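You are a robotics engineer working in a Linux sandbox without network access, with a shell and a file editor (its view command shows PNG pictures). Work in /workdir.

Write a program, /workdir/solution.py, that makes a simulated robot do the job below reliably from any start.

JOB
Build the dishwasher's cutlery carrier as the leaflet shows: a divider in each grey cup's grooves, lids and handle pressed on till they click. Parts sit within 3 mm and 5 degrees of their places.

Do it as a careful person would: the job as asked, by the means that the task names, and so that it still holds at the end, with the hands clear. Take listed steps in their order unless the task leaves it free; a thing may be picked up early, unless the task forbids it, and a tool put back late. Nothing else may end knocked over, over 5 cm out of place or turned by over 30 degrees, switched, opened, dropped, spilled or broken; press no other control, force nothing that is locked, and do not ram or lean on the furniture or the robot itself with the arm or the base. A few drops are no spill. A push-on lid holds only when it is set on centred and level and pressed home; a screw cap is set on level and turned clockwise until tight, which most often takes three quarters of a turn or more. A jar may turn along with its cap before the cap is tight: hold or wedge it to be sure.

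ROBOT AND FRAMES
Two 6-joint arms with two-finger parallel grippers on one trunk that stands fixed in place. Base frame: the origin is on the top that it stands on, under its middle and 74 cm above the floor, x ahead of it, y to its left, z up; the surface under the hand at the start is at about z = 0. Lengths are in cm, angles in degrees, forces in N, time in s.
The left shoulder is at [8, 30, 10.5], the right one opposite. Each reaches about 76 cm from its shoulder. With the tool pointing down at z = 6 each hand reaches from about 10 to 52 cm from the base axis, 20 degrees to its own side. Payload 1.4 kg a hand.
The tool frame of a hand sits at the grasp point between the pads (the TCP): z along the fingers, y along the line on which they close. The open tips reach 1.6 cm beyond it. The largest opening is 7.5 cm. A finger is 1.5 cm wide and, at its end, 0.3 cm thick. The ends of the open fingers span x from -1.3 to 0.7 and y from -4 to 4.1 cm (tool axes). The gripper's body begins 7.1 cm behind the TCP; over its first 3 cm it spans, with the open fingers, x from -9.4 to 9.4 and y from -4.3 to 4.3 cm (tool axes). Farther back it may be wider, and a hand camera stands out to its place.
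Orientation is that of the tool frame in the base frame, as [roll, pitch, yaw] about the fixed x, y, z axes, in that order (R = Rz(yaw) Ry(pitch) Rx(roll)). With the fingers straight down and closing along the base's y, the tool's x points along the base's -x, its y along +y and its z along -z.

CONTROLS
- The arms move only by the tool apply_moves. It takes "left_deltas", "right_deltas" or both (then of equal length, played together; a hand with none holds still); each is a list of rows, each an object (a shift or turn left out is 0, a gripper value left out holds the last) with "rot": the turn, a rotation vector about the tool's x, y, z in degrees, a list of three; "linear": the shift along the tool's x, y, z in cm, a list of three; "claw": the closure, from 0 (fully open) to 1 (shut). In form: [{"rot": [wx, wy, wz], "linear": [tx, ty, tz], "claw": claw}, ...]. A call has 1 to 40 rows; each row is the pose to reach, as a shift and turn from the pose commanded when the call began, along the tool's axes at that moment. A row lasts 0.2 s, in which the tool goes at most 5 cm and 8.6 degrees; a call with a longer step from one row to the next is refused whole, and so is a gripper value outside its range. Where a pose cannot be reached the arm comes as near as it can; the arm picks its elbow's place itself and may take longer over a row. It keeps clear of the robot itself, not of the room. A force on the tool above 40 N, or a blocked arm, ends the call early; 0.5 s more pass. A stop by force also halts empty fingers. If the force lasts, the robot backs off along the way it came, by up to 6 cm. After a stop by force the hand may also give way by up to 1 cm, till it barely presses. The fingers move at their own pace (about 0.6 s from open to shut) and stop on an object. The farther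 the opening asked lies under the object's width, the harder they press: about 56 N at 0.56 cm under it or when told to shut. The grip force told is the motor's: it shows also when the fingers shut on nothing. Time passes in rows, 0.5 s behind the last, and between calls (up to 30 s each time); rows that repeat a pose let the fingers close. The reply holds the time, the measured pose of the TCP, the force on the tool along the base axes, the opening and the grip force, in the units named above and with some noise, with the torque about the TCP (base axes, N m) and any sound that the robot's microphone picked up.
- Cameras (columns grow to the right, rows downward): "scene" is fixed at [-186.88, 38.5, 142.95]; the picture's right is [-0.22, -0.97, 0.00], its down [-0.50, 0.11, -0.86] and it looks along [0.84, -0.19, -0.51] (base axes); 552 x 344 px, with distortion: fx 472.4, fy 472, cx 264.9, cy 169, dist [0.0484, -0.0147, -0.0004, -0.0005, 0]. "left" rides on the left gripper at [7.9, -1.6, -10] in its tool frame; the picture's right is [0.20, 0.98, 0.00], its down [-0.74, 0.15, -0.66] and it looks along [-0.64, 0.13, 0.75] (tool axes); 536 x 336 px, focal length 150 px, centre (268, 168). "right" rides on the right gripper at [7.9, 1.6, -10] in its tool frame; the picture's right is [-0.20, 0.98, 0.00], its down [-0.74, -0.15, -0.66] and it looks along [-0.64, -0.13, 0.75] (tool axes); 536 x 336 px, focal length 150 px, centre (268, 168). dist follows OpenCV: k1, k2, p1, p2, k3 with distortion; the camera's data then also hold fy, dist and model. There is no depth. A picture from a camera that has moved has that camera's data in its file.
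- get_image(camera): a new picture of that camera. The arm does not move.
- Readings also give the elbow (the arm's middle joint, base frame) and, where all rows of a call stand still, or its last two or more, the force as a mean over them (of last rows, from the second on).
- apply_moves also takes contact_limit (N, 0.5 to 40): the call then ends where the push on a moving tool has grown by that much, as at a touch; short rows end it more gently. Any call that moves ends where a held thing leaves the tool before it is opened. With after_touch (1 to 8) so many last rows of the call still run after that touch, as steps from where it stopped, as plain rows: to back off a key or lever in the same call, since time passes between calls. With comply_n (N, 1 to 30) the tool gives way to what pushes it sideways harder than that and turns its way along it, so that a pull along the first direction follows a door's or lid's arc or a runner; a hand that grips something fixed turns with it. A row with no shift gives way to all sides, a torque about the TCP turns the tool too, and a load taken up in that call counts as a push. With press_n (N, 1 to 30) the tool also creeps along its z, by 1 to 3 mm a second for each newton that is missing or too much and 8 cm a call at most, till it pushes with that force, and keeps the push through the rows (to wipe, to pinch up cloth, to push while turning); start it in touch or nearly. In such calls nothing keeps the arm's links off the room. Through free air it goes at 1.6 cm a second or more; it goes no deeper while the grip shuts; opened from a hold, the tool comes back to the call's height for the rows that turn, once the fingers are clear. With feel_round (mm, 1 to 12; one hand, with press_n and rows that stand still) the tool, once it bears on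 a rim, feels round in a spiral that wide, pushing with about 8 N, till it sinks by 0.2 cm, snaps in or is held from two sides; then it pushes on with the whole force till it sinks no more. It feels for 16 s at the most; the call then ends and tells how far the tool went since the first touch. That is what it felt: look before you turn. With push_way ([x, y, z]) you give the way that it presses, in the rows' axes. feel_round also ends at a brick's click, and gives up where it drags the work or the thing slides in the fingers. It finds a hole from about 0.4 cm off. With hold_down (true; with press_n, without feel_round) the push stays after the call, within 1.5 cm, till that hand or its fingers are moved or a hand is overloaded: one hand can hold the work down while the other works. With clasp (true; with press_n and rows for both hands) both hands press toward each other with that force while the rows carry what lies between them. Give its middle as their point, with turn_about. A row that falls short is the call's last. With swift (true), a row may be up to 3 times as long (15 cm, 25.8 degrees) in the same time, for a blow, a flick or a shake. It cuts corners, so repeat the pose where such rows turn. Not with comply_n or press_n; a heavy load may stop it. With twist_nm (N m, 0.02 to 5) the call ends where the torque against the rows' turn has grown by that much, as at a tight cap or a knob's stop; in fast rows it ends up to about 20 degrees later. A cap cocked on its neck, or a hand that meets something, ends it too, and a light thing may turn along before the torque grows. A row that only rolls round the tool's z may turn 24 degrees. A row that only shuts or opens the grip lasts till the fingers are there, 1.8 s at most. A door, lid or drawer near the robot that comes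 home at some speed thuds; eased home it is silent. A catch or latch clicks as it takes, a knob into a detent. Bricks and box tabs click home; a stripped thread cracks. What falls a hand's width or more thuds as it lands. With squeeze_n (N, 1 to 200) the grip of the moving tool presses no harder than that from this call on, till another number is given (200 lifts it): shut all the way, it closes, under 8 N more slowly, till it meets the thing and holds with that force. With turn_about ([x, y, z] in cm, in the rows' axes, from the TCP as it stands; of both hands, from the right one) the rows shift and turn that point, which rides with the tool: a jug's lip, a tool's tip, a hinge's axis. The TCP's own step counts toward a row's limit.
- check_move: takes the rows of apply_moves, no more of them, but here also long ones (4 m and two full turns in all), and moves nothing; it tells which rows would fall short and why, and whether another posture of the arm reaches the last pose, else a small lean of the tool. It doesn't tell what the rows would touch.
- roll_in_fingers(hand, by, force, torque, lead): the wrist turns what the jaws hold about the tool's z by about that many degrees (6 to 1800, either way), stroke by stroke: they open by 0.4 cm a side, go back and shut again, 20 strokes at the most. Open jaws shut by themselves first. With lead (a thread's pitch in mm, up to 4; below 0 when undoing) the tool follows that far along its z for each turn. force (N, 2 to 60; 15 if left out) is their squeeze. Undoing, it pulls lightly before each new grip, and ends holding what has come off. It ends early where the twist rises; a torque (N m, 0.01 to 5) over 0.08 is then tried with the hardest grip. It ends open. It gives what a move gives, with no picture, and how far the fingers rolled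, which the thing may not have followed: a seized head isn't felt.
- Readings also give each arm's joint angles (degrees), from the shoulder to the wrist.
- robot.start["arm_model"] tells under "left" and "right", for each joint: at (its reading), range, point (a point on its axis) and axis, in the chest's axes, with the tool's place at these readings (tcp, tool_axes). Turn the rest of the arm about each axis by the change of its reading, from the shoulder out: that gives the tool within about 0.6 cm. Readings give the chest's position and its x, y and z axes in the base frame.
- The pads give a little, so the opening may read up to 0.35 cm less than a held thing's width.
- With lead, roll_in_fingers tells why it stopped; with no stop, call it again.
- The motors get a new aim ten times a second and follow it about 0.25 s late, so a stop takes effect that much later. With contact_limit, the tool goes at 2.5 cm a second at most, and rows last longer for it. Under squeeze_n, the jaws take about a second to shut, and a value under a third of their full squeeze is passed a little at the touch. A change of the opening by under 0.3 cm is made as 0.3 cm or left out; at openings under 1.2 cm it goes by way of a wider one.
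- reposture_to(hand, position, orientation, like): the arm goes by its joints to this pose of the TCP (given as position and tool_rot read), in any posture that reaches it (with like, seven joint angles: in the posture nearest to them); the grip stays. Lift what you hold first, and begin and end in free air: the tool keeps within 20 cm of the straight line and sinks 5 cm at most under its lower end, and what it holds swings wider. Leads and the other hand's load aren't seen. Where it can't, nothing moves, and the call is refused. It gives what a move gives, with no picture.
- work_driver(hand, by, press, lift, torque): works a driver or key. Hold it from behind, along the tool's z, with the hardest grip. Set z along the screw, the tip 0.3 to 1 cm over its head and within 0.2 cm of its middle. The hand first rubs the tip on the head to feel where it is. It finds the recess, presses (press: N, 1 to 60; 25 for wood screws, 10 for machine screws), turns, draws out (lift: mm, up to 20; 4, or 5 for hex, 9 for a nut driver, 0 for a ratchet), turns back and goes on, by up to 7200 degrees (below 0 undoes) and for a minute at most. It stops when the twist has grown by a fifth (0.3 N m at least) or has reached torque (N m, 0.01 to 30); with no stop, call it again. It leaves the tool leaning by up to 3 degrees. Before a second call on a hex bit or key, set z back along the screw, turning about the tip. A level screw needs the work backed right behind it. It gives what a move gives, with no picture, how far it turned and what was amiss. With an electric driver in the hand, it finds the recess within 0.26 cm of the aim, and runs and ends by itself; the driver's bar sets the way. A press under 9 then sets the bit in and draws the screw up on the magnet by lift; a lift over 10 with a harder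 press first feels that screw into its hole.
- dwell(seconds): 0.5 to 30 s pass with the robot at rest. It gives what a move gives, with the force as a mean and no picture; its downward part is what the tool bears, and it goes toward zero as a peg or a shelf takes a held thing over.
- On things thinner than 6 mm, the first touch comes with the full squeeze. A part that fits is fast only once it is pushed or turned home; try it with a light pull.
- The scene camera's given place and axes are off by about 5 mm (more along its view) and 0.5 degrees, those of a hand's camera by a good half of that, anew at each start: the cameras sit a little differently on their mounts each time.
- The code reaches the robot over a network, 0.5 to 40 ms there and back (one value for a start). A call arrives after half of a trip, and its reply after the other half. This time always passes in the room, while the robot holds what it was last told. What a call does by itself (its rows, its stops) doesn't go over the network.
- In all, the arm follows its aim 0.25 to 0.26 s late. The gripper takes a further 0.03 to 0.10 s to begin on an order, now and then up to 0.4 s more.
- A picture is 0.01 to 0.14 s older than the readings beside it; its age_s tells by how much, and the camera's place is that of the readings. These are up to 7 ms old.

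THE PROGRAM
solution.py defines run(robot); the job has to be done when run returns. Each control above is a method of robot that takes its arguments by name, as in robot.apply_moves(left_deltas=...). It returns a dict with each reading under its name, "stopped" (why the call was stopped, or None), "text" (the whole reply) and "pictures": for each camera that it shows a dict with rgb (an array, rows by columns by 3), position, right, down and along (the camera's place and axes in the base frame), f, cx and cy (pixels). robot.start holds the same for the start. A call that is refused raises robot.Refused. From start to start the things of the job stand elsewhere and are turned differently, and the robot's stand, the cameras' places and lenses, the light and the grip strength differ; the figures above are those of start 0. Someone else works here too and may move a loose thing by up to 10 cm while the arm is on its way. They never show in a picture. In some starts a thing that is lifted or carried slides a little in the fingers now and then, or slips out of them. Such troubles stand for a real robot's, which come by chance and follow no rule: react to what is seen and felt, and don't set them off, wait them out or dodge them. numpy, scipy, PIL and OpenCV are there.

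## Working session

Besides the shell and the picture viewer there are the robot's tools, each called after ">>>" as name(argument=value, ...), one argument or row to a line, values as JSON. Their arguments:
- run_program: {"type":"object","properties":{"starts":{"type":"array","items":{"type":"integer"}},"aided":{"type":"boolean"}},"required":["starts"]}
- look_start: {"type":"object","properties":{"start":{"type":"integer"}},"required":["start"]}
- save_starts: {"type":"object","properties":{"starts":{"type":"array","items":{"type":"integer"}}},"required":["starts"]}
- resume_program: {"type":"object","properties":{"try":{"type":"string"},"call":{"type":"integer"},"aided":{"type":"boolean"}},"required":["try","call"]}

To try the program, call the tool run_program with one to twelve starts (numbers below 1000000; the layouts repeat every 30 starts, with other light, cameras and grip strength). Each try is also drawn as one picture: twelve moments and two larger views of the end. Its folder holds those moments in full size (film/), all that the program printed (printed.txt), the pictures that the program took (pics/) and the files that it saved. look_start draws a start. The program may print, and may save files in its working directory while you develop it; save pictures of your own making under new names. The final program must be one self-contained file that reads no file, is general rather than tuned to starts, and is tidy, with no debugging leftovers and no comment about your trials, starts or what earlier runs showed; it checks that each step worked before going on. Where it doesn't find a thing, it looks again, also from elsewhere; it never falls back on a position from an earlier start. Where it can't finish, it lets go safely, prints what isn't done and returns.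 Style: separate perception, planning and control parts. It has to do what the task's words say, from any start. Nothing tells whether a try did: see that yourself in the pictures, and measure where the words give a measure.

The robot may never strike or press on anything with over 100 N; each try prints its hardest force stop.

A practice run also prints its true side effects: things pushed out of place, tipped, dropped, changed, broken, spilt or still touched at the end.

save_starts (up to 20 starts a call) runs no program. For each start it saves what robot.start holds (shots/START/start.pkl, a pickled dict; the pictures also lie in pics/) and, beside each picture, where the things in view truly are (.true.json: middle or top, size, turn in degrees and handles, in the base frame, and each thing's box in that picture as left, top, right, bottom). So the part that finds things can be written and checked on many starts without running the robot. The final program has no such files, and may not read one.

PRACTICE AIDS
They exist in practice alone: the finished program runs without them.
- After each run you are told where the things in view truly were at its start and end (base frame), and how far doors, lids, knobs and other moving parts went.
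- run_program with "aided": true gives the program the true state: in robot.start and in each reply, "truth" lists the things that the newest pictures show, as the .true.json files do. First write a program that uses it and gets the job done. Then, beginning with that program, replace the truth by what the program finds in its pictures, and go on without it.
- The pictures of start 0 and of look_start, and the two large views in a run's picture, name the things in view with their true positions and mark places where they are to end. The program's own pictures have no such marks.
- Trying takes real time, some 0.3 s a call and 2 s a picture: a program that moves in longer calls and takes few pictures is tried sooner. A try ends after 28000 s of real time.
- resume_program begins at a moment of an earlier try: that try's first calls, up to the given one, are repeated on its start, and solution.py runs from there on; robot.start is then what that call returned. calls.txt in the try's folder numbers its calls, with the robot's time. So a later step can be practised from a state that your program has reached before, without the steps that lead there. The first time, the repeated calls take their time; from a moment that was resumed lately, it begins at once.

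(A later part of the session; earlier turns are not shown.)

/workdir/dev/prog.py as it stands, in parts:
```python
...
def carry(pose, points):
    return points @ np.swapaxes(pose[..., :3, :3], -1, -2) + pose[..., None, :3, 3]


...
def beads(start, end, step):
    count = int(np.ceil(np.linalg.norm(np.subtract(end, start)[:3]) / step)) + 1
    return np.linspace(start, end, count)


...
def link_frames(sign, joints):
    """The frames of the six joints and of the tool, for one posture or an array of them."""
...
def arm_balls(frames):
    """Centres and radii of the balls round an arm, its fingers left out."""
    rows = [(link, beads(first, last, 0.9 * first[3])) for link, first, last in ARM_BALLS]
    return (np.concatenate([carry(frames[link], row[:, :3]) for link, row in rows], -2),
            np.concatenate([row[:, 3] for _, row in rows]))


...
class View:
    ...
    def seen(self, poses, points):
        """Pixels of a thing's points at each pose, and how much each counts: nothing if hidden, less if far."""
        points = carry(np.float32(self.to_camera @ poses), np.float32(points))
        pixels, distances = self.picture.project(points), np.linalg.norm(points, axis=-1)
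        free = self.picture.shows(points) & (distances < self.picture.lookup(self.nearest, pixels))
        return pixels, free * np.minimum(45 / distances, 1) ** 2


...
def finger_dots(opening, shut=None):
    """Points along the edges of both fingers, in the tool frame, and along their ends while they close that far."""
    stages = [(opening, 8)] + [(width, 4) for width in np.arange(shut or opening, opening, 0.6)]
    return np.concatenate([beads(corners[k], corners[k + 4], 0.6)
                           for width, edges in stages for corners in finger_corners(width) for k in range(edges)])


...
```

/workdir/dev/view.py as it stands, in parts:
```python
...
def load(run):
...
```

```bash
cd /workdir; cat src/f_control.py; cat src/b_parts.py
```

```text
# ======================================================================================
# Control
# ======================================================================================

class Arm:
    """Moves one arm and keeps the world's readings up to date."""

    FRICTION = np.array([0.2, 0.25, 0.25, 0.25, 0.3, 0.25])
    STIFFNESS = np.array([80, 80, 80, 10, 10, 10])

    def __init__(self, robot, world, side):
        self.robot, self.world, self.side = robot, world, side
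        self.hand = world.hands[side]
        self.hand.read(robot.start)
        self.aim, self.trim = self.hand.joints, np.zeros(6)
        self.clicked, self.latest = False, None

    def listen(self, reply):
        self.clicked |= "snap" in reply["text"]
        return reply

    def play(self, postures, opening=None, **options):
        """Commands these postures, one to a row. Returns False if the arm was stopped."""
        for first in range(0, len(postures), 40):
            batch = np.array(postures[first:first + 40])
            tools = link_frames(self.hand.sign, np.vstack([self.aim, batch]))[-1]
            rows = [{"linear": twist[:3].tolist(), "rot": np.degrees(twist[3:]).tolist()}
                    for twist in map(to_twist, inverse(tools[0]) @ tools[1:])]
            if opening is not None:
                rows[0]["claw"] = float(1 - opening / OPEN)
            try:
                reply = self.listen(self.robot.apply_moves(**{self.side + "_deltas": rows}, **options))
            except self.robot.Refused as refusal:
                raise Setback(f"a move was refused: {refusal}") from refusal
            for hand in self.world.hands.values():
                hand.read(reply)
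            self.aim, self.trim = (self.hand.joints, np.zeros(6)) if reply["stopped"] else (batch[-1], self.trim)
            self.check_load()
            if reply["stopped"]:
                return False
        return True

    def check_load(self):
        part = self.world.load(self.hand)
        if part and not self.holds(self.hand.grip):
            part.lose()
            raise Setback(f"the {part.kind.name} slipped out of the fingers")

    def holds(self, grip):
        return max(0.85 * grip.width - 0.2, 0.1) < self.hand.opening < grip.width + 0.3

    def follow(self, corners, speed=4.0, **options):
        """Runs through postures at up to `speed` cm a row, starting and ending gently."""
        path = np.concatenate([beads_of_joints(a, b, 0.5) for a, b in zip(corners, corners[1:])])
        tools = link_frames(self.hand.sign, path)[-1]
        steps = inverse(tools[:-1]) @ tools[1:]
        turns = np.degrees(Rotation.from_matrix(steps[:, :3, :3]).magnitude())
        shifts = np.linalg.norm(steps[:, :3, 3], axis=1)
        rows = np.r_[0, np.cumsum(np.maximum(shifts / speed, turns / min(7.5, 4 * speed)) + 1e-6)]
        count = int(np.ceil(rows[-1])) + 1 + 2 * (rows[-1] > 0.7)
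        paces = np.minimum(np.minimum(np.arange(1, count + 1), np.arange(count, 0, -1) - 0.3) / 2.5, 1)
        marks = np.cumsum(paces) / paces.sum() * rows[-1]
        return self.play(np.stack([np.interp(marks, rows, joint) for joint in path.T], 1), **options)

    def travel(self, goal, opening=None):
        """Goes to a posture round whatever is in the way."""
        load, dots = self.world.load(self.hand), finger_dots(max(self.hand.opening, opening or 0))
        if load:
            dots = np.concatenate([dots, carry(load.local(), load.kind.dots)])
        corners = Room(self.world, self.hand).route(self.hand.joints, goal, dots, self.world.rng)
        self.relax()
        arrived = self.follow([self.aim, *corners[1:]], 3.0 if load else 4.0, opening=opening)
        self.relax()
        if not arrived or np.abs(self.hand.joints - goal).max() > 8:
            raise Setback(f"the {self.side} arm was stopped on its way")

    def relax(self):
        """In free air the arm rests where it is told to, so there the readings can set a lost aim right."""
        self.trim = np.zeros(6)
        if np.abs(self.aim - self.hand.joints).max() > 1.0:
            self.aim = self.hand.joints

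    def joints_for(self, tool):
        joints = self.hand.joints_for(tool)
        if np.min(joint_room(joints)) < 0.7:
            raise Setback(f"out of the {self.side} arm's reach")
        return joints

    def slide(self, *tools, speed=1.5, **options):
        """Takes the tool along straight lines, leading each joint by what its friction holds back."""
        corners = [self.aim]
        last, joints = self.hand.pose(), self.hand.joints
        for tool in tools:
            count = int(np.ceil(max(np.divide(gap(last, tool), (1.0, 3.0))) + 1e-6))
            postures = self.joints_for(np.array([between(last, tool, (k + 1) / count) for k in range(count)]))
            leads = self.FRICTION * np.tanh(np.diff(np.vstack([joints, postures]), axis=0) / 0.08)
            corners += list(postures + self.trim + leads)
            last, joints = tool, postures[-1]
        return self.follow(corners, speed, **options)

    def settle(self, tool, within=0.1, point=np.zeros(3), tries=3):
        """Slides to a pose and corrects till a point of the tool lies that near its place."""
        for _ in range(tries):
            if not self.slide(tool):
                raise Setback(f"the {self.side} hand met something")
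            self.trim = np.clip(self.trim + 0.5 * (self.joints_for(tool) - self.hand.joints), -1.5, 1.5)
            miss = carry(self.hand.pose(), point[None])[0] - carry(tool, point[None])[0]
            if np.linalg.norm(miss * [1, 1, 0.7]) < within and gap(self.hand.pose(), tool)[1] < 0.7:
                break

    def press(self, point):
        """Pushes straight down on a point, harder and harder till something clicks, and tells whether it did.

        Each soft joint is led by as much as it takes to bring up the force.
        """
        rest = self.hand.joints + self.trim
        axes = joint_axes(self.hand.sign, self.hand.frames(self.hand.joints))
        per_newton = -np.degrees((axes[2] + axes[3] * point[1] - axes[4] * point[0]) / 100 / self.STIFFNESS)
        for newtons in (10, 18, 24, 29, 34, 39):
            clicked_before = self.clicked
            if not self.follow([self.aim, rest + newtons * per_newton], 0.6) or clicked_before:
                break
        self.follow([self.aim, rest], 1.0)
        return self.clicked

    def rise(self):
        """Takes the gripper's body straight up from where it starts, then draws the arm in."""
        start, body = link_frames(self.hand.sign, self.aim)[-1], shift(-3, 0, -8)
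        outward = turn("z", -self.hand.sign * self.aim[0])
        postures = []
        for share in np.linspace(0.1, 1, 10):
            pose = raised(start @ body, share * max(34 - (start @ body)[2, 3], 0))
            pose[:3, :3] = (outward @ turn("y", -35 * share) @ inverse(outward) @ pose)[:3, :3]
            postures.append(solve_joints(self.hand.sign, pose @ inverse(body)))
        self.follow([self.aim, *postures, survey_joints(self.hand.sign, self.aim[0])])

    def grip(self):
        self.play([self.aim], 0, squeeze_n=40)

    def set_opening(self, opening, **options):
        self.play([self.aim] * 2, opening, **options)

    def picture(self):
        shot = self.listen(self.robot.get_image(camera=self.side))["pictures"][self.side]
        self.latest = Picture(shot, self.hand)
        return self.latest

    def look(self, *wanted):
        return self.world.track(self.hand, self.picture(), wanted)


# ======================================================================================
# The parts
# ======================================================================================

class Solid:
    """A shape that is symmetric in x and y, built by adding and cutting out boxes in turn.

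    A box is (x0, x1, y0, y1, z0, z1, filled). The shape keeps points along its edges;
    their salience is the share of them that is worth looking for.
    """

    def __init__(self, boxes, spacing=0.3):
        mirrored = [(np.round([sorted((sx * b[0], sx * b[1])), sorted((sy * b[2], sy * b[3])), b[4:6]], 3), b[6])
                    for b in boxes for sx in (1, -1) for sy in (1, -1)]
        self.cuts = [np.unique([ends[axis] for ends, _ in mirrored]) for axis in range(3)]
        self.filled = np.zeros([len(c) + 1 for c in self.cuts], bool)
        for ends, filled in mirrored:
            self.filled[tuple(slice(*np.searchsorted(c, e) + 1) for c, e in zip(self.cuts, ends))] = filled
        self.low, self.high = (np.array([c[end] for c in self.cuts]) for end in (0, -1))
        rows = np.concatenate([row for axis in range(3) for row in self._edges(axis, spacing)])
        self.points, self.along, self.outward = rows[:, :3], rows[:, 3:6], rows[:, 6:9]
        self.convex, self.salience = rows[:, 9] > 0, np.ones(len(rows))

    def _edges(self, a, spacing):
        """Yields rows of point, direction, outward signs and convexity for the edges along axis a."""
        b, c = (a + 1) % 3, (a + 2) % 3
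        cells = self.filled.transpose(a, b, c).astype(int)
        codes = cells[:, :-1, :-1] + 2 * cells[:, 1:, :-1] + 4 * cells[:, :-1, 1:] + 8 * cells[:, 1:, 1:]
        corners = {1: (1, 1, 1), 2: (-1, 1, 1), 4: (1, -1, 1), 8: (-1, -1, 1),
                   14: (-1, -1, 0), 13: (1, -1, 0), 11: (-1, 1, 0), 7: (1, 1, 0)}
        for j, k in zip(*np.nonzero(np.isin(codes, list(corners)).any(0))):
            stop = 0
            for code, run in itertools.groupby(codes[:, j, k]):
                start, stop = stop, stop + len(list(run))
                if code not in corners:
                    continue
                first, last = self.cuts[a][start - 1], self.cuts[a][stop - 1]
                if last - first > 0.32:
                    rows = np.zeros((max(1, round((last - first) / spacing)), 10))
                    rows[:, a] = first + (np.arange(len(rows)) + 0.5) / len(rows) * (last - first)
                    rows[:, [b, c, 3 + a]] = self.cuts[b][j], self.cuts[c][k], 1
                    rows[:, [6 + b, 6 + c, 9]] = corners[code]
                    yield rows

    def hides(self, eye, points):
        """Whether the shape lies between the eye and each point."""
        rays = points - eye
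        rays[np.abs(rays) < 1e-9] = 1e-9
        ends = np.stack([self.low - eye, self.high - eye])[:, None] / rays
        near, far = np.maximum(ends.min(0).max(1), 0), np.minimum(ends.max(0).min(1), 1)
        hidden = np.zeros(len(points), bool)
        index = np.nonzero(near < far)[0]
        if len(index):
            rays = rays[index]
            steps = np.concatenate([(c - e) / r[:, None] for c, e, r in zip(self.cuts, eye, rays.T)], 1)
            steps = np.sort(np.clip(steps, near[index, None], far[index, None]), 1)
            row, column = np.nonzero(np.diff(steps) > 1e-6)
            middles = eye + (steps[row, column] + steps[row, column + 1])[:, None] / 2 * rays[row]
            inside = self.filled[tuple(np.searchsorted(c, m) for c, m in zip(self.cuts, middles.T))]
            hidden[index[row[inside]]] = True
        return hidden


CUBE = np.array(list(itertools.product((-1, 1), repeat=3)))
WOOD, GREY, GREEN, BLUE = range(4)


class Kind:
    """A sort of thing: its plain body (boxes), the hue of each box and the openings that detail it.

    The roughness tells how far the true thing may differ from this shape. Its ends are the ways up that look alike.
    """

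    def __init__(self, name, hues, body, details=(), spacing=0.3, roughness=0.02):
        self.name, self.rest, self.least_quality = name, np.eye(4), 0.2
        self.plain = Solid([box + (True,) for box in body], spacing)
        self.fine = Solid([box + (True,) for box in body] + list(details), spacing)
        self.fine.salience[cKDTree(self.plain.points).query(self.fine.points)[0] > 0.6 * spacing] = 0.3
        corners = np.reshape(body, (-1, 3, 2))
        self.box_middles, self.box_halves = corners.mean(2), np.diff(corners)[..., 0] / 2
        grids = [itertools.product(*(beads([a], [b], 1.5)[:, 0] for a, b in box)) for box in corners]
        grid = np.array([point for grid in grids for point in grid])
        self.dots = np.unique(np.round(np.concatenate([grid, grid * [-1, -1, 1]]), 2), axis=0)
        self.middle = (self.plain.low + self.plain.high) / 2
        self.outline = self.middle + CUBE * (self.plain.high - self.middle)
        self.upended, self.ends = shift(*2 * self.middle) @ turn("x", 180), [np.eye(4)]
        self.roughness = roughness ** 2 * spread(1, 1, 1, 4, 4, 4, about=shift(*self.middle))
        self.boxes = np.array([(middle + half * CUBE) * [way, way, 1]
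                               for middle, half in zip(self.box_middles, self.box_halves) for way in (1, -1)])
        self.box_hues = np.repeat(np.broadcast_to(hues, len(body)), 2)

    def distance(self, points):
        """How far points in the thing's own axes are from its body; below zero inside it."""
        folded = np.c_[np.abs(points[:, :2]), points[:, 2]]
        beyond = np.abs(folded[:, None] - self.box_middles) - self.box_halves
        return (np.linalg.norm(np.maximum(beyond, 0), axis=2) + np.minimum(beyond.max(2), 0)).min(1)


def holes(xs, ys, zs):
    return [(*x, *y, *z, False) for x in xs for y in ys for z in zs]


def slots(middles, width):
    return [(m - width / 2, m + width / 2) for m in middles]


CUP_HEIGHT, CUP_FLOOR = 10.0, 0.3
CUP_BODY = [(2.6, 2.9, -4.5, 4.5, 0, 10), (-2.9, 2.9, 4.2, 4.5, 0, 10), (-2.9, 2.9, -4.5, 4.5, 0, 0.3)]
CUP_SLOTS = (holes(slots((0, 1.04, 2.08), 0.4), [(4.2, 4.5)], [(1, 3.6), (4.2, 8.8)])
             + holes([(2.6, 2.9)], slots(0.975 * np.arange(0.5, 4), 0.4), [(1, 3.6), (4.2, 8.8)]))
LID_BODY = [(-2.9, 2.9, -4.5, 4.5, 0.7, 1), (-1.5, 1.5, -0.57, 0.57, 1, 2.6)]
LID_SKIRT = [(2.4, 2.55, 0, 4.15, 0, 0.7, True), (0, 2.55, 4.0, 4.15, 0, 0.7, True)]

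GREY_CUP = Kind("grey cup", GREY, CUP_BODY, CUP_SLOTS)
GREEN_CUP = Kind("green cup", GREEN, CUP_BODY, CUP_SLOTS)
BLUE_LID = Kind("slotted lid", BLUE, LID_BODY,
                LID_SKIRT + holes([(0, 0.8), (1.13, 2.4)], [(0.17, 2.08), (2.42, 4)], [(0.7, 1)]))
GREEN_LID = Kind("mesh lid", GREEN, LID_BODY, LID_SKIRT)
DIVIDER = Kind("divider", GREY, [(-2.55, 2.55, -0.13, 0.13, 0, 8.9)],
               holes([(0, 0.26), (0.76, 1.28), (1.78, 2.05)], [(0, 0.13)], [(0.5, 4.2), (4.7, 8.4)]))
FRAME = Kind("frame", GREY,
             [(-12.5, 12.5, -4.85, 4.85, 0, 0.35), (-12.5, 12.5, 4.62, 4.85, 0, 2.85),
              (-0.1, 0.1, -4.85, 4.85, 0, 2.85), (6.1, 6.3, -4.85, 4.85, 0, 2.85),
              (12.3, 12.5, -4.85, 4.85, 0, 2.85), (13.0, 14.45, -1.43, 1.43, 0, 3.6)],
             holes([(k * 1.045 + 0.21, min(k * 1.045 + 0.84, 12.1)) for k in range(12)],
                   [(0.2, 2.22), (2.62, 4.4)], [(0, 0.35)])
             + [(12.5, 14.8, 0, 1.2, 0, 0.35, True), (12.5, 13.0, 0, 0.8, 0, 2.5, True),
                (13.27, 14.2, 0, 1.18, 0.35, 3.6, False)])
HANDLE = Kind("handle", (GREY, GREY, BLUE),
              [(13.45, 14.05, -1, 1, 0, 17.6), (-14.05, 14.05, -1, 1, 16.95, 17.6),
               (-5.5, 5.5, -1.15, 1.15, 16.05, 17.75)])
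DIVIDER_STAND = Kind("divider stand", WOOD,
                     [(-11.5, 11.5, -3, 3, 0, 1.2), (-3, 3, -0.6, 0.6, 0, 3), (4.8, 10.8, -0.6, 0.6, 0, 3)],
                     spacing=0.5, roughness=0.15)
HANDLE_STAND = Kind("handle stand", WOOD, [(-15, 15, -3, 3, 0, 1.2), (13, 14.5, -1.45, 1.45, 0, 3.4)],
                    spacing=0.5, roughness=0.12)
LEAFLET = Kind("leaflet", GREY, [(-21, 21, -0.1, 0.1, 0, 30)], spacing=1.0, roughness=0.4)
TRUNK = Kind("trunk", GREY, [(-5.5, 5.5, -5.5, 5.5, 0, 7), (-3.5, 3.5, -3.5, 3.5, 0, 12), (-2, 2, -2, 2, 0, 70)],
             spacing=3)
GRIPPER = Solid([(0, 1.6, 0, 0.8, -1.8, 1.4, True), (0, 3, 0, 2, -5.6, -1.8, True), (0, 6, 0, 4.5, -20, -5.6, True)], 3)

LEAFLET.rest, LEAFLET.least_quality, HANDLE.least_quality = turn("x", 30), 0.15, 0.11
DIVIDER.ends.append(DIVIDER.upended)
HANDLE.outline = np.array([(x, 0, z) for x in (-14, 14) for z in (0, 9, 17.6)] + [(x, 0, 17.6) for x in (-7, 0, 7)])

CUPS, LIDS = (GREY_CUP, GREEN_CUP), (BLUE_LID, GREEN_LID)
STAND_FLOOR, DIVIDER_PITCH = 1.2, 7.8
FRAME_FLOOR, FRAME_WALL, SOCKET_TOP, BAY_PITCH = 0.4, 2.85, 3.6, 6.2
LID_SKIRT_HEIGHT, GROOVE_DEPTH = 0.7, 8.65
CLICKING, CARRIED = (*LIDS, HANDLE), (*CUPS, *LIDS, DIVIDER, HANDLE)
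PROUD = 0.4
```

```bash
cd /workdir; grep -H "push home" runs/0{1,2}*/printed.txt | cut -c1-120 | head -50; cat dev/t_liderr.py; cat dev/stub.sh; cat solution.py; cat dev/final.py
```

```text
from view import *
import glob,re
for d in sorted(glob.glob('/workdir/runs/0[12][0-9]_start*/log.pkl')):
    run=d.split('/')[-2]
    if int(run[:3])<15: continue
    P=[e for e in pickle.load(open(d,'rb')) if e['kind']=='pic']; L=open(d.replace('log.pkl','trace.txt')).read().split('\n'); res=[]; slips=[]
    for i,l in enumerate(L):
        if re.search(r'\] level',l):
            pics=[int(re.match(r'  pic(\d+)',x)[1]) for x in L[max(i-14,0):i] if x.startswith('  pic') and 'lid' in x.split('others')[0]]
            if len(pics)<2 or 'lid' not in L[i-1].split('others')[0] or int(run[:3])==24: continue
            e=P[pics[-2]]
            if not e['truth'] or 'after' not in e: continue
            w=world_of(e); lid,cup=[w.stock[k] for k in e['wanted']][:2]
            (t1,c1),(t2,c2)=truth_of(lid,e['truth']),truth_of(cup,e['truth'])
            if not t1 or not t2: continue
            T=w.hands[e['h']].pose(); R=cup.pose()[:3,:3]; R=R*[np.sign(R[:,0]@T[:3,0]),np.sign(R[:,0]@T[:3,0]),1]
            a=R.T@(c1-t1['centre']-c2+t2['centre']); res.append('%+.2f,%+.2f%s'%(a[0],a[1],'X' if 'failed' in ' '.join(L[i:i+10]) else ''))
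        if m:=re.match(r'  SLIP ((grey|green)_cup\d|divider\d|\w+_lid\d)',l):
            k=next(int(re.match(r'  pic(\d+)',x)[1]) for x in L[i:] if x.startswith('  pic')); e=P[k]; w=world_of(e); p=[p for p in w.stock if pname(p)==m[1]][0]
            if isinstance(p.parent,Part) and e['truth']:
                t,c=truth_of(p,e['truth']); slips.append('%s#%d%s z %.2f true %s'%(m[1],k,'W' if w.stock.index(p) in e['wanted'] else '',c[2],t and '%.2f/%d'%(t['centre'][2],t['tilt'])))
    print(run,' '.join(res[:6]),'|','; '.join(slips[:5]))
cat > /workdir/solution.py <<'F'
import sys; sys.path.insert(0,'/workdir/dev')
from harness import *
CFG['calls']=1; CFG['ck']=('grey cup','green cup','divider','slotted lid','handle')
def run(robot): guarded(prog.run,robot)
F
import sys; sys.path.insert(0,'/workdir/dev')
from harness import *
CFG['calls']=1
def run(robot):
    rng=np.random.default_rng(startno()); enter0,insert0,watch0=Builder.enter,Builder.insert,Builder.watcher; S={}
    def insert(b,arm,part,entry):
        S['skip']=0 if b.setbacks else rng.integers(1,4); S['bias']=not b.setbacks
        return insert0(b,arm,part,entry)
    def watcher(b,arm,entry):
        if S['skip']: return []
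        r=watch0(b,arm,entry); out('WATCH',len(r)); return r
    def enter(b,arm,cams,part,entry):
        if S['skip']:
            S['skip']-=1
            if S['bias']:
                arm.look(part,entry.seat.holder); S['bias']=False
                if part.kind is DIVIDER: part.anchor=shift(rng.uniform(-.4,.4),0,-.55)@part.anchor
            return False
        ok=enter0(b,arm,cams,part,entry); out('REAL',part.kind.name,entry.sweep/.3,ok); return ok
    Builder.enter,Builder.insert,Builder.watcher=enter,insert,watcher
    guarded(prog.run,robot)
"""writes the self-contained solution.py from src, without the development hooks"""
import glob,re,ast
src=''.join(open(f).read() for f in sorted(glob.glob('/workdir/src/*.py')))
src=src.replace("    def note(self, *words):\n        pass\n\n","")
src=''.join(l for l in src.splitlines(True) if 'self.note(' not in l and not l.rstrip().endswith('# dev')).rstrip()+'\n'
ast.parse(src); open('/workdir/solution.py','w').write(src); print(len(src.splitlines()),'lines')
```

```bash
cd /workdir; sed -n 283,302p src/e_planning.py; cat src/d_search.py | sed -n 130,256p; grep -n "ARM_BALLS" -A22 src/a_geometry.py | head -70
```

```text
    def reached(self, pose, wanted):
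        """Whether a part at this pose is about as low as wanted, and not beside the seat."""
        aside = np.abs((inverse(self.seat.pose()) @ pose @ self.flip)[:2, 3])
        return (self.height(pose) < self.height(wanted) + (1.0 if self.seat.kind is HANDLE else 0.52)
                and np.all(aside < (0.7, 0.35 if self.seat.kind is DIVIDER else 0.7)))

    def height(self, pose):
        """How far the highest corner of a part at this pose is above its final place."""
        return carry(inverse(self.seat.pose()) @ pose @ self.flip, CUBE * [*self.half, 0])[:, 2].max()

    def place(self):
        return Place(self.pose(0), self.approach() + [self.poised(), self.pose(self.seat.depth)], self)


class Seat:
    """A place in the carrier or a stand: what goes there, into which part, how deep, and with how much play."""

    def __init__(self, kind, holder, local, depth, play):
        self.kind, self.holder, self.local, self.depth, self.play = kind, holder, local, depth, play
            steps = self.rng.normal(0, jitter, (len(poses), 6))
            steps[::children] = 0
            poses = jolted(poses, Rotation.from_rotvec(turning * steps[:, :3]), steps[:, 3:])
        return poses

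    def quality(self, pose, fits):
        """Rates a fitted pose by its edges, the telling hue inside its outline and other hues just outside it."""
        boxes, hue, counts = carry(pose, self.boxes), self.hues.max(), np.zeros(4)
        for view in self.views:
            body = np.uint8(view.paint(boxes, self.hues) == hue)
            free, right = view.picture.blind == 0, view.picture.hues == hue
            inside = free & (body > 0) & (view.paint(boxes) < view.nearest)
            wide, narrow = (cv2.dilate(body, np.ones((k, k))) for k in (9, 3))
            ring = free & (wide > narrow) & np.isinf(view.nearest)
            counts += right[inside].sum(), inside.sum(), np.sum(~right[ring]), ring.sum()
        inside, outside = counts[::2] / (counts[1::2] + 10)
        score = mean_score(fits)
        self.detail = score, self.merit(pose[None])[0], inside, outside  # dev
        return score * self.merit(pose[None])[0] * min(inside / 0.8, 1) * (0.3 + 0.7 * outside)


class Sighting:
    """A place in one picture where a thing may be, though the camera's own place is still in doubt."""

    def __init__(self, world, hunt, root, pose):
        view, = hunt.views
        self.world, self.picture, self.kind, self.seen = world, view.picture, root.kind, view.to_camera @ pose
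        with world.on_trial(root), world.as_in(self.picture) as hand:
            self.lay(root)
            fit = self.apply(root)
            self.seen = world.seen_from(hand, root)[0]
            self.quality = hunt.quality(inverse(view.to_camera) @ self.seen, [fit])

    def lay(self, root):
        pose = self.picture.hand.camera() @ self.seen
        root.lay(on_table(*pose[:2, 3], heading(pose)), 10)

    def apply(self, root):
        """Takes the thing to lie in this line of sight and fits it there."""
        sightline = shift(*self.kind.middle) @ aimed(inverse(self.seen)[:3, 3] - self.kind.middle)
        information = np.linalg.inv(spread(0.5, 0.5, 4, 4, 4, 4, about=sightline))
        self.world.absorb(self.picture.hand, root, self.seen, information, np.zeros(6))
        return self.world.fit(self.picture.hand, self.picture, root)

    def shows(self, root):
        """Whether this is a known thing seen again; if so, the sighting takes over which way round it is."""
        pose, jacobian = self.world.seen_from(self.picture.hand, root)
        covariance = jacobian @ self.world.covariance @ jacobian.T + spread(0.4, 0.4, 0.4, 2, 2, 2)
        for seen in self.seen @ turn("z", [0, 180]):
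            miss = to_twist(inverse(pose) @ seen)
            if miss @ np.linalg.solve(covariance, miss) < 20:
                self.seen = seen
                return True
        return False


def taken(world, root, pose):
    """Whether a thing at this pose would stand in another one that is already known."""
    return any(np.mean(np.all(np.abs(carry(inverse(part.pose()) @ pose, root.kind.dots) - part.kind.middle)
                              < part.kind.plain.high - part.kind.middle, 1)) > 0.1
               for part in world.parts if part.root() is not root)


def calibrate(world, pictures):
    """Finds the green and blue things picture by picture, the clearest first, which ties the cameras together."""
    roots = {root.kind: root for root in world.missing() if root.kind in (GREEN_CUP, *LIDS)}
    sightings = []
    for picture, root in itertools.product(pictures, roots.values()):
        hunt = Hunt(world, [picture], root)
        sightings += [Sighting(world, hunt, root, pose) for merit, pose in hunt.standing() if merit > 0.7]
    for sighting in sorted(sightings, key=lambda sighting: -sighting.quality):
        if sighting.quality < 0.45:
            break
        with world.as_in(sighting.picture) as hand:
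            root = next(filter(sighting.shows, world.all(sighting.kind)), None)
            spare = [part for part in world.missing() if part.kind is sighting.kind]
            if root is None and spare and not taken(world, spare[0], hand.camera() @ sighting.seen):
                root = spare[0]
                sighting.lay(root)
            if root:
                sighting.apply(root)
    for root in reversed(world.parts):
        if taken(world, root, root.pose()):
            root.lose()


def fit_in_all(world, pictures, root, pose):
    """Takes a thing to lie about there and fits it and what stands in it in each picture, the nearest first."""
    root.lay(pose, 0.5)
    fits = []
    for picture in sorted(pictures, key=lambda picture: -picture.size_of(root.kind, picture.to_camera() @ pose))[:6]:
        with world.as_in(picture) as hand:
            fits += [world.fit(hand, picture, part) for part in world.largest_first(hand, picture)
                     if part.root() is root]
    return fits


def likeliest_place(world, pictures, root):
    """Where a part may have tumbled to, in a wide circle round the place where it first went missing."""
    hunt = Hunt(world, pictures, root)
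    centres = root.hints[0] + np.r_[np.zeros((1, 3)), 17 * turn("z", np.arange(0, 360, 60))[:, :3, 0]]
    poses = np.concatenate([hunt.tumbled(centre, 1) for centre in centres])
    return carry(poses[hunt.merit(poses).argmax()], root.kind.middle[None])[0]


def find(world, pictures, root, near=None, seats=(), strictness=1.0):
    """Searches the pictures together for a missing thing and tracks it if it shows.

    It may stand anywhere on the table; near a given place, it may also have tumbled or fallen into one of the seats.
    """
    def rated(pose, weight=1.0, sunk=False):
        with world.on_trial(root):
            fits = fit_in_all(world, pictures, root, pose)
            return mean_score(fits) - 0.3 if sunk else weight * hunt.quality(root.pose(), fits), root.pose()

    hunt = Hunt(world, pictures, root)
    places = [rated(pose) for _, pose in hunt.standing() if not taken(world, root, pose)]
    if near is not None and root.kind in CARRIED:
        places += [rated(pose, 0.85) for pose in hunt.tumbled(near)]
        places += [rated(pose @ root.kind.upended, 0.85) for _, pose in sorted(places, key=lambda place: -place[0])[:2]]
        places += [rated(seat.pose(), sunk=seat.depth > GROOVE_DEPTH) for seat in seats]
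    quality, pose = max(places, key=lambda place: place[0], default=(0, None))
    world.log = places  # dev
    if quality > strictness * root.kind.least_quality:
        fit_in_all(world, pictures, root, pose)
    return root.found

226:ARM_BALLS = [(1, (0, 0, 7, 5), (0, 0, 26.4, 4.8)), (2, (3, 0, 5, 4), (24.5, 0, 6, 4)),
227-             (3, (3, 0, 0, 4), (7.4, 0, 4, 4.5)), (5, (0, 0, 0, 3.8), (6, 0, 0, 3.5)),
228-             (6, (-7.8, -4.4, -7.6, 1.8), (-7.8, 4.4, -7.6, 1.8)),
229-             (6, (-4.4, -4.4, -7.6, 1.9), (-4.4, 4.4, -7.6, 1.9)),
230-             (6, (-0.8, -4.4, -7.6, 1.8), (-0.8, 4.4, -7.6, 1.8)),
231-             (6, (1, 0, -12, 1.8), (6, 0, -11, 1.8)), (6, (8.5, -1.6, -10.7, 2), (8.5, 1.6, -10.7, 2))]
232-
233-
234-def arm_balls(frames):
235-    """Centres and radii of the balls round an arm, its fingers left out."""
236:    rows = [(link, beads(first, last, 0.9 * first[3])) for link, first, last in ARM_BALLS]
237-    return (np.concatenate([carry(frames[link], row[:, :3]) for link, row in rows], -2),
238-            np.concatenate([row[:, 3] for _, row in rows]))
239-
240-
```

```bash
cd /workdir; grep -H "push home" runs/0{1,2}*/trace.txt | cut -c1-120 | head -50; python3 dev/t_liderr.py 2>&1 | cut -d'|' -f1,2 | awk -F'|' '{split($1,a," "); if (length($2)>2) print a[1], $2}' | cut -c1-220; cat dev/harness.py | head -120
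```

```text
runs/014_start34/trace.txt:[285.0 #151] push home divider 0.49 1.72
runs/014_start34/trace.txt:[341.4 #184] push home divider 0.65 1.65
runs/014_start34/trace.txt:[612.9 #349] push home handle 0.50 1.61
runs/014_start37/trace.txt:[794.2 #356] push home grey cup 3.58 2.33
runs/014_start37/trace.txt:[840.3 #373] push home grey cup 3.56 2.51
runs/015_start55/trace.txt:[663.5 #382] push home grey cup 0.69 2.48
runs/020_start77/trace.txt:[720.0 #420] push home grey cup 1.89 2.15
runs/020_start77/trace.txt:[1022.9 #549] push home grey cup 1.91 2.14
runs/020_start77/trace.txt:[1053.1 #567] push home grey cup 1.89 2.01
runs/023_start104/trace.txt:[688.1 #403] push home grey cup 1.10 1.69
runs/023_start104/trace.txt:[702.3 #413] push home grey cup 0.48 2.29
runs/024_start107/trace.txt:[1644.3 #929] push home green cup 4.87 1.96
runs/024_start107/trace.txt:[1816.2 #999] push home green cup 4.86 1.36
015_start35  grey_cup2#73 z 5.22 true 5.40/0; grey_cup2#75 z 5.51 true 5.40/0; grey_cup0#78 z 5.44 true 5.40/0
015_start36  grey_cup1#73 z 5.35 true 5.40/0; grey_cup2#78 z 5.28 true 5.40/0; grey_cup1#83 z 5.36 true 5.40/0; green_cup0#90 z 5.43 true 5.40/0; green_cup0#97W z 5.38 true 5.40/0
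015_start38  grey_cup1#79 z 5.39 true 5.40/0; grey_cup1#87 z 5.48 true 5.40/0
015_start43  divider1#53W z 5.75 true 5.70/5; grey_cup0#78 z 5.41 true 5.40/0; grey_cup0#83 z 5.36 true 5.40/0
015_start45  grey_cup1#81 z 5.59 true 5.40/0
015_start46  green_cup0#98 z 5.37 true 5.40/0
015_start51  grey_cup2#86 z 5.41 true 5.40/0; green_cup0#96 z 5.44 true 5.40/0; slotted_lid0#104 z 11.13 true 11.10/0; green_cup0#105W z 5.47 true 5.40/0
015_start55  grey_cup2#84 z 5.46 true 5.40/0; grey_cup0#91 z 5.52 true 5.40/0; grey_cup0#95 z 5.46 true 5.40/0; grey_cup0#104W z 6.01 true 5.40/0; green_cup0#112 z 5.50 true 5.40/0
020_start77  grey_cup0#80 z 7.35 true 5.40/0; grey_cup1#205 z 7.20 true 5.40/0
021_start86  grey_cup0#77W z 5.84 true 5.60/4
023_start104  grey_cup2#99W z 6.03 true 5.60/4; grey_cup1#124 z 6.25 true 5.40/0; grey_cup1#135 z 6.60 true 5.40/0
024_start107  green_cup0#139 z 5.77 true 5.40/0; green_cup0#177W z 6.38 true 5.40/0; green_cup0#189W z 7.33 true 5.40/0; green_cup0#208W z 8.33 true 5.40/0; green_cup0#291W z 10.25 true 5.40/0
024_start55  grey_cup1#112 z 5.85 true 5.40/0
"""development harness: logs every call, can seed the world from the truth, checkpoints for resume"""
from util import *
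import prog, json, traceback
from layouts import things
class Tap:
    def __init__(s,robot): s.r=robot; s.start=robot.start; s.Refused=robot.Refused; s.n=0; s.t=robot.start.get('t',0); s.last=None; s.truth=robot.start.get('truth')
    def __getattr__(s,name):
        f=getattr(s.r,name)
        def g(**kw):
            s.n+=1; rep=f(**kw); s.last=rep
            if 't' in rep: s.t=rep['t']
            if 'truth' in rep and rep['truth']:
                s.truth=rep['truth']
                for t in tlist(s.truth):
                    TRUTH[:]=[o for o in TRUTH if not (o['name']==t['name'] and np.linalg.norm(np.subtract(o['centre'],t['centre']))<3)]+[t]
            if name!='get_image':
                side='left' if 'left_deltas' in kw else 'right'
                extra=[l for l in rep['text'].split('\n') if not l.startswith(('t:','left_','right_','chest')) and 'joints allow' not in l]
                rows=kw.get(side+'_deltas',[])
                if CFG.get('calls'): out(f"   #{s.n} t={s.t:.1f} {side[0]} rows={len(rows)}",{k:v for k,v in kw.items() if 'deltas' not in k},np.array(rep[side+'_position']),'F',np.array(rep[side+'_wrist_force']),'w',rep[side+'_grip_width'],' | '.join(extra)[:300])
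                LOG.append(dict(kind='move',n=s.n,kw=kw,rep={k:v for k,v in rep.items() if k!='pictures'}))
            return rep
        return g
TRUTH=[]; LOG=[]; CFG={}; FILE=[None]
def out(*a):
    if FILE[0] is None: FILE[0]=open('trace.txt','w')
    print(*[('%.2f'%x if isinstance(x,float) else x) for x in a],file=FILE[0],flush=True)
def flush(): save()
def startno(): return int(os.getcwd().split('start')[-1].split('_')[0])
def tlist(truth): return truth['things'] if isinstance(truth,dict) else (truth or [])
def truth_of(part,truth):
    c=carry(part.pose(),((part.kind.fine.low+part.kind.fine.high)/2)[None])[0]
    T=[t for t in tlist(truth) if KIND.get(t['name']) is part.kind]
    if not T: return None,c
    t=min(T,key=lambda t:np.linalg.norm(t['centre']-c)); return t,c
def pname(p): return p.kind.name.replace(' ','_')+str([q for q in p.world.stock if q.kind is p.kind].index(p))
def snapshot(w): return dict(state=w.state.copy(),cov=np.float32(w.covariance),joints={k:(h.joints,h.opening) for k,h in w.hands.items()},
    parts=[(p.kind.name,p.slot,None if p.parent is None else p.parent.side if isinstance(p.parent,Hand) else w.stock.index(p.parent),p.anchor,p.slack,p.found) for p in w.stock])
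KINDS={k.name:k for k in vars(prog).values() if isinstance(k,Kind)}
def restore(d):
    w=World()
    for name,slot,par,anchor,slack,*f in d['parts']:
        p=Part(w,KINDS[name]); p.slot,p.anchor,p.slack,p.found=slot,anchor,slack,f[0] if f else True; w.stock.append(p)
    for p,e in zip(w.stock,d['parts']): p.parent=None if e[2] is None else w.hands[e[2]] if isinstance(e[2],str) else w.stock[e[2]]
    w.state=d['state'].copy(); w.covariance=np.float64(d['cov'])+1e-10*np.eye(len(w.state))
    for k,h in w.hands.items(): h.joints,h.opening=d['joints'][k]
    return w
def patch(tap):
    pic0=Arm.picture; track0=World.track
    def picture(s):
        p=pic0(s); k=sum(e['kind']=='pic' for e in LOG); p.k=k
        LOG.append(dict(kind='pic',k=k,n=tap.n,t=tap.t,h=s.side,pic={a:b for a,b in tap.last['pictures'][s.side].items() if a!='rgb'},truth=tap.last.get('truth'),before=snapshot(s.world),tag=''))
        return p
    def track(s,hand,pic,wanted=(),**kw):
        T0=hand.pose(); A0={p:(p.anchor,p.local()) for p in s.stock}; fits=track0(s,hand,pic,wanted,**kw)
        for p in s.stock:
            if p.anchor is not A0[p][0]: out('  SLIP',pname(p),to_twist(inverse(A0[p][1])@p.local())*[1,1,1,57,57,57])
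        e=[e for e in LOG if e['kind']=='pic'][pic.k]; e['after']=snapshot(s); e['after']['cov']=None; e['wanted']=[s.stock.index(p) for p in wanted]
        txt=''
        for p in wanted:
            if p not in fits: continue
            f=fits[p]; txt+=f" {pname(p)}:{f.score:.2f}/{f.size:.0f}/{f.share:.2f}{'' if f.good() else ' BAD'}{' SHIFTED' if getattr(f,'shifted',0) else ''}"
            t,c=truth_of(p,e['truth'])
            if t and CFG.get('err',1): txt+=f" e={c-t['centre']} {((heading(p.pose())-t['yaw']+90)%180-90):.1f} tilt {np.degrees(np.arccos(min(1,p.pose()[2,2]))):.1f}/{t['tilt']}"
        out(f"  pic{pic.k} #{tap.n} t={tap.t:.1f} {hand.side[0]} jump %.2f %.2f"%gap(T0,hand.pose()),txt,'others',' '.join('%.2f'%f.score+(f'!{pname(p)}/{f.size:.0f}/{f.share:.1f}' if f.score<.36 and f.size>40 and f.share>.5 else '') for p,f in fits.items() if p not in wanted))
        return fits
    Arm.picture=picture; World.track=track
    find0=prog.find
    def find(w,pics,root,*a,**k):
        t0=time.process_time(); ok=find0(w,pics,root,*a,**k); t,c=truth_of(root,TRUTH) if ok else (None,None)
        out('  find',pname(root),ok,len(pics),'pics',['%.2f'%r[0] for r in w.log],root.pose()[:2,3],'%.0f'%heading(root.pose()),'err',(c-t['centre'])[:2] if t else '-','%.0fs'%(time.process_time()-t0)); return ok
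    prog.find=find
    adv0=Builder.advance
    def advance(b):
        seat=b.next_seat() if b.frame.found else None
        if seat and seat.kind.name in CFG.get('ck',()) and seat.kind.name not in CFG.setdefault('done',[]): CFG['done'].append(seat.kind.name); checkpoint(b,tap,seat.kind.name)
        return adv0(b)
    Builder.advance=advance
    Builder.note=lambda s,*a: out(f'[{tap.t:.1f} #{tap.n}]',*a)
class Pk(pickle.Pickler):
    def persistent_id(s,o): return ('kind',o.name) if isinstance(o,Kind) else ('tap',) if isinstance(o,Tap) else None
def checkpoint(b,tap,tag=''):
    with open(f'ck_{tap.n}.pkl','wb') as f: Pk(f).dump(b)
    out('CHECKPOINT',tap.n,tag)
def load_checkpoint(path,tap):
    u=pickle.Unpickler(open(path,'rb')); u.persistent_load=lambda i: KINDS[i[1]] if i[0]=='kind' else tap
    return u.load()
def seed(w,s,noise=.3):
    rng=np.random.default_rng(0)
    for t in things(s%30):
        if t['name'] in KIND and t['name']!='divider': w.add(KIND[t['name']],None,tpose(t)@on_table(*rng.normal(0,noise,2),rng.normal(0,3*noise)),spread(.4,.4,.02,.05,.05,2),LOOSE)
    D=[t for t in things(s%30) if t['name']=='divider']
    if not w.all(DIVIDER_STAND): w.add(DIVIDER_STAND,None,on_table(*np.mean([t['centre'][:2] for t in D],0),D[0]['yaw']),spread(.4,.4,.02,.05,.05,2),LOOSE)
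    for k in (-1,0,1): w.add(DIVIDER,w.all(DIVIDER_STAND)[0],shift(k*DIVIDER_PITCH,0,STAND_FLOOR),spread(.08,.05,.02,1,.3,.5))
    if not w.all(HANDLE_STAND): w.add(HANDLE_STAND,None,shift(0,0,-1.2)@w.all(HANDLE)[0].pose(),spread(.4,.4,.02,.05,.05,2),LOOSE)
    w.all(HANDLE)[0].put(w.all(HANDLE_STAND)[0],shift(0,0,STAND_FLOOR),spread(.1,.1,.02,1,.1,.4))
def save():
    pickle.dump(LOG,open('log.pkl','wb'))
def guarded(f,robot):
    tap=Tap(robot); patch(tap); t0=time.time()
    try: f(tap)
    except Exception: out(traceback.format_exc()); print(traceback.format_exc()[-600:])
    finally: save(); print('calls',tap.n,'sim',tap.t,'real %.0f cpu %.0f'%(time.time()-t0,time.process_time()))
```

```bash
cd /workdir; grep -c "meet the other" runs/0{1,2}*/trace.txt | grep -v ":0"; grep -n "meet the other" runs/024_start55/trace.txt | head -8 | cut -c1-420
```

```text
runs/012_start33/trace.txt:5
runs/013_start49/trace.txt:2
runs/014_start54/trace.txt:2
runs/024_start104/trace.txt:1
runs/024_start107/trace.txt:6
runs/024_start55/trace.txt:27
runs/024_start72/trace.txt:4
55:   #59 t=130.0 r rows=23 {} [23.76 -7.86 11.78] F [ 0.4 -0.5 -0.2] w 0.22 right hand out of reach, approached as far as the arm can: row 20 (row 20: the arm would meet the other arm; short by 0.4 cm and 2.0 degrees)
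373:   #313 t=537.4 l rows=38 {} [18.1 -0.3 36.8] F [ 0.7  0.3 -0.8] w 2.62 left hand out of reach, approached as far as the arm can: row 18 (row 18: the arm would meet the other arm; short by 1.4 cm and 6.0 degrees)
374:   #314 t=538.4 l rows=22 {} [18.1 -0.3 36.8] F [ 0.4  0.  -0.8] w 2.62 left hand out of reach, approached as far as the arm can: row 1 (row 1: the arm would meet the other arm; short by 0.8 cm and 3.0 degrees)
375:   #315 t=539.4 l rows=18 {} [18.1 -0.3 36.8] F [-0.6 -0.2 -0.3] w 2.62 left hand out of reach, approached as far as the arm can: row 1 (row 1: the arm would meet the other arm; short by 0.7 cm and 3.0 degrees)
376:   #316 t=540.3 l rows=23 {} [18.1  -0.3  36.81] F [ 0.2  0.5 -0.3] w 2.62 left hand out of reach, approached as far as the arm can: row 1 (row 1: the arm would meet the other arm; short by 0.9 cm and 3.0 degrees)
379:   #318 t=541.7 r rows=5 {} [24.31 -0.82 16.06] F [0.3 0.7 0.3] w 1.10 right hand out of reach, approached as far as the arm can: row 2 (row 2: the arm would meet the other arm; short by 0.5 cm and 3.0 degrees)
380:   #319 t=542.8 r rows=4 {} [24.24 -0.8  16.07] F [ 0.1 -0.6 -0.3] w 1.10 right hand out of reach, approached as far as the arm can: row 3 (row 3: the arm would meet the other arm; short by 0.6 cm and 3.0 degrees)
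382:   #321 t=544.6 r rows=5 {} [24.05 -0.93 16.38] F [ 0.3 -0.8 -0.4] w 1.10 right hand out of reach, approached as far as the arm can: row 4 (row 4: the arm would meet the other arm; short by 0.6 cm and 2.0 degrees)
```

```bash
cd /workdir; cat > dev/t_meet.py <<'F'
from view import *
import glob,re
def gapof(ql,qr):
    out={}
    cl,rl=arm_balls(link_frames(1,ql)); cr,rr=arm_balls(link_frames(-1,qr))
    links=np.concatenate([[link]*len(beads(first,last,.9*first[3])) for link,first,last in ARM_BALLS])
    grp=np.concatenate([[k]*len(beads(first,last,.9*first[3])) for k,(link,first,last) in enumerate(ARM_BALLS)])
    D=cdist(cl,cr)-rl[:,None]-rr; i,j=np.unravel_index(D.argmin(),D.shape)
    tl,tr=link_frames(1,ql)[-1],link_frames(-1,qr)[-1]
    fl,fr=carry(tl,finger_dots(3)),carry(tr,finger_dots(3))
    return D.min(),grp[i],grp[j],D[::2,::2].min(),(cdist(fl,cr)-rr).min(),(cdist(fr,cl)-rl).min(),cdist(fl,fr).min()
allg=[]
for d in sorted(glob.glob('/workdir/runs/0[12][0-9]_start*/log.pkl')):
    run=d.split('/')[-2]; seen=set()
    if int(run[:3])<12: continue
    for e in pickle.load(open(d,'rb')):
        if e['kind']!='move': continue
        r=e['rep']; q=[np.delete(r[s+'_joint angles'],2) for s in('left','right')]
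        if 'meet the other' in r['text']:
            g=gapof(*q); key=round(g[0])
            if key not in seen: print(run,e['n'],list(e['kw'])[0][0],'gap %.1f groups %d %d coarse %.1f lfing %.1f rfing %.1f ff %.1f'%g)
            seen.add(key)
        elif int(run[:3])>=15 and abs(r['left_position'][1]-r['right_position'][1])<40: allg.append((gapof(*q),run,e['n']))
allg.sort(key=lambda a:a[0][0]); seen=set()
for g,run,n in allg[:400]:
    if (run,g[1],g[2]) not in seen and len(seen)<25: print('ok',run,n,'gap %.1f groups %d %d coarse %.1f lfing %.1f rfing %.1f ff %.1f'%g)
    seen.add((run,g[1],g[2]))
F
cd dev; python3 t_meet.py
```

```text
012_start33 325 r gap 3.7 groups 6 2 coarse 5.2 lfing -0.7 rfing 8.2 ff 5.3
013_start49 69 r gap 3.5 groups 5 2 coarse 4.8 lfing -0.4 rfing 9.0 ff 3.7
014_start54 306 r gap 0.7 groups 4 4 coarse 1.3 lfing 2.1 rfing 4.7 ff 4.2
024_start104 162 r gap 1.9 groups 5 4 coarse 2.5 lfing -0.3 rfing 5.3 ff 3.9
024_start107 338 r gap 2.9 groups 4 2 coarse 5.8 lfing 5.3 rfing 8.5 ff 9.0
024_start55 59 r gap 3.0 groups 4 2 coarse 6.0 lfing 0.5 rfing 8.6 ff 2.2
024_start55 313 l gap 4.4 groups 6 2 coarse 5.2 lfing -1.2 rfing 15.1 ff 12.8
024_start55 321 r gap 4.6 groups 6 2 coarse 5.6 lfing -1.2 rfing 15.0 ff 12.4
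024_start55 343 r gap 2.5 groups 5 2 coarse 3.4 lfing -0.4 rfing 11.9 ff 8.3
024_start72 318 r gap 2.3 groups 4 4 coarse 4.5 lfing 4.3 rfing 6.5 ff 7.7
ok 024_start86 199 gap 0.1 groups 5 4 coarse 1.1 lfing 2.4 rfing 3.4 ff 5.3
ok 017_start14 131 gap 0.6 groups 6 4 coarse 2.6 lfing 1.3 rfing 3.2 ff 2.9
ok 024_start72 249 gap 0.6 groups 4 4 coarse 2.0 lfing 1.4 rfing 4.6 ff 3.8
ok 017_start14 72 gap 0.7 groups 5 8 coarse 2.3 lfing 0.6 rfing 3.6 ff 4.6
ok 017_start14 82 gap 1.1 groups 5 6 coarse 2.5 lfing 0.6 rfing 3.0 ff 0.9
ok 024_start55 204 gap 1.3 groups 4 4 coarse 3.0 lfing 3.3 rfing 4.5 ff 5.2
ok 024_start77 272 gap 1.4 groups 4 4 coarse 3.6 lfing 4.1 rfing 4.9 ff 6.5
ok 017_start14 107 gap 1.6 groups 8 6 coarse 3.7 lfing 6.8 rfing 2.5 ff 5.4
ok 024_start107 114 gap 1.7 groups 5 4 coarse 2.3 lfing 0.4 rfing 4.4 ff 2.2
ok 024_start107 344 gap 2.0 groups 4 4 coarse 3.4 lfing 4.8 rfing 4.0 ff 6.0
ok 019_start71 479 gap 2.3 groups 6 8 coarse 4.5 lfing 2.5 rfing 4.9 ff 4.5
ok 024_start86 426 gap 2.3 groups 4 4 coarse 3.4 lfing 4.8 rfing 5.4 ff 6.7
ok 024_start77 400 gap 2.4 groups 4 2 coarse 5.3 lfing 5.8 rfing 8.1 ff 9.4
ok 017_start5 117 gap 2.5 groups 4 4 coarse 3.8 lfing 3.7 rfing 6.2 ff 6.4
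ok 017_start14 95 gap 2.5 groups 6 8 coarse 4.4 lfing 1.6 rfing 4.6 ff 4.5
ok 017_start5 131 gap 2.5 groups 8 4 coarse 4.1 lfing 5.5 rfing 4.3 ff 7.5
ok 020_start71 395 gap 2.5 groups 6 8 coarse 4.5 lfing 2.7 rfing 3.9 ff 3.7
ok 024_start104 263 gap 2.6 groups 5 4 coarse 3.5 lfing 3.9 rfing 6.4 ff 7.0
ok 017_start5 145 gap 2.7 groups 8 6 coarse 4.2 lfing 11.0 rfing 1.3 ff 6.3
ok 024_start104 381 gap 2.8 groups 4 5 coarse 3.4 lfing 6.6 rfing 5.4 ff 9.5
ok 021_start89 183 gap 2.9 groups 6 4 coarse 4.0 lfing 4.1 rfing 4.3 ff 0.3
ok 024_start107 501 gap 3.0 groups 4 6 coarse 5.4 lfing 5.4 rfing 5.8 ff 7.5
ok 024_start107 335 gap 3.0 groups 4 2 coarse 6.0 lfing 5.3 rfing 8.5 ff 8.9
ok 021_start86 192 gap 3.2 groups 5 8 coarse 3.2 lfing 4.5 rfing 5.2 ff 0.2
ok 019_start74 95 gap 3.5 groups 8 0 coarse 5.0 lfing 7.8 rfing 9.7 ff 12.3
```

```bash
cd /workdir/dev; cat > t_short.py <<'F'
from view import *
import glob,re,collections
C=collections.Counter(); ex={}; N=0
for d in sorted(glob.glob('/workdir/runs/0[12][0-9]_start*/log.pkl')):
    run=d.split('/')[-2]
    if int(run[:3])<15: continue
    for e in pickle.load(open(d,'rb')):
        if e['kind']!='move': continue
        N+=1
        for l in e['rep']['text'].split('\n'):
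            if l.startswith(('t:','left_','right_','chest')): continue
            k=re.sub(r'-?[\d.]+','N',l).replace('left','S').replace('right','S')[:170]; C[k]+=1; ex.setdefault(k,[]).append((run,e['n'],l[-60:]))
print(N)
for k,v in C.most_common(22): print(v,k,'|',len({x[0] for x in ex[k]}),ex[k][-1] if 'reach' in k or 'allow' in k else '')
F
python3 t_short.py
```

```text
12388
12388 S joints allow a turn about the tool's z of: [N, N] | 53 ('024_start86', 440, "t joints allow a turn about the tool's z of: [130.0, -130.0]")
1668 head pan, tilt: [N, N] | 7 
458 stops so far: N | 2 
145 heard: snap | 30 
38 S hand out of reach, approached as far as the arm can: row N (row N: the arm would meet the other arm; short by N cm and N degrees) | 4 ('024_start72', 321, 'm would meet the other arm; short by 0.4 cm and 1.0 degrees)')
16 stopped in row N (S hand): the arm was blocked; the commanded pose is now the measured one | 1 
11 heard: thud | 10 
5 stopped in row N (S hand): the held thing S the tool; the commanded pose is now the measured one | 5 
5 stopped in row N (S hand): the arm was blocked (hand on something outside); the commanded pose is now the measured one | 2 
3 stopped in row N (S hand): the force on the tool changed by as much as was asked; the commanded pose now lies on the row's line, as far along as the tool got | 3 
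```

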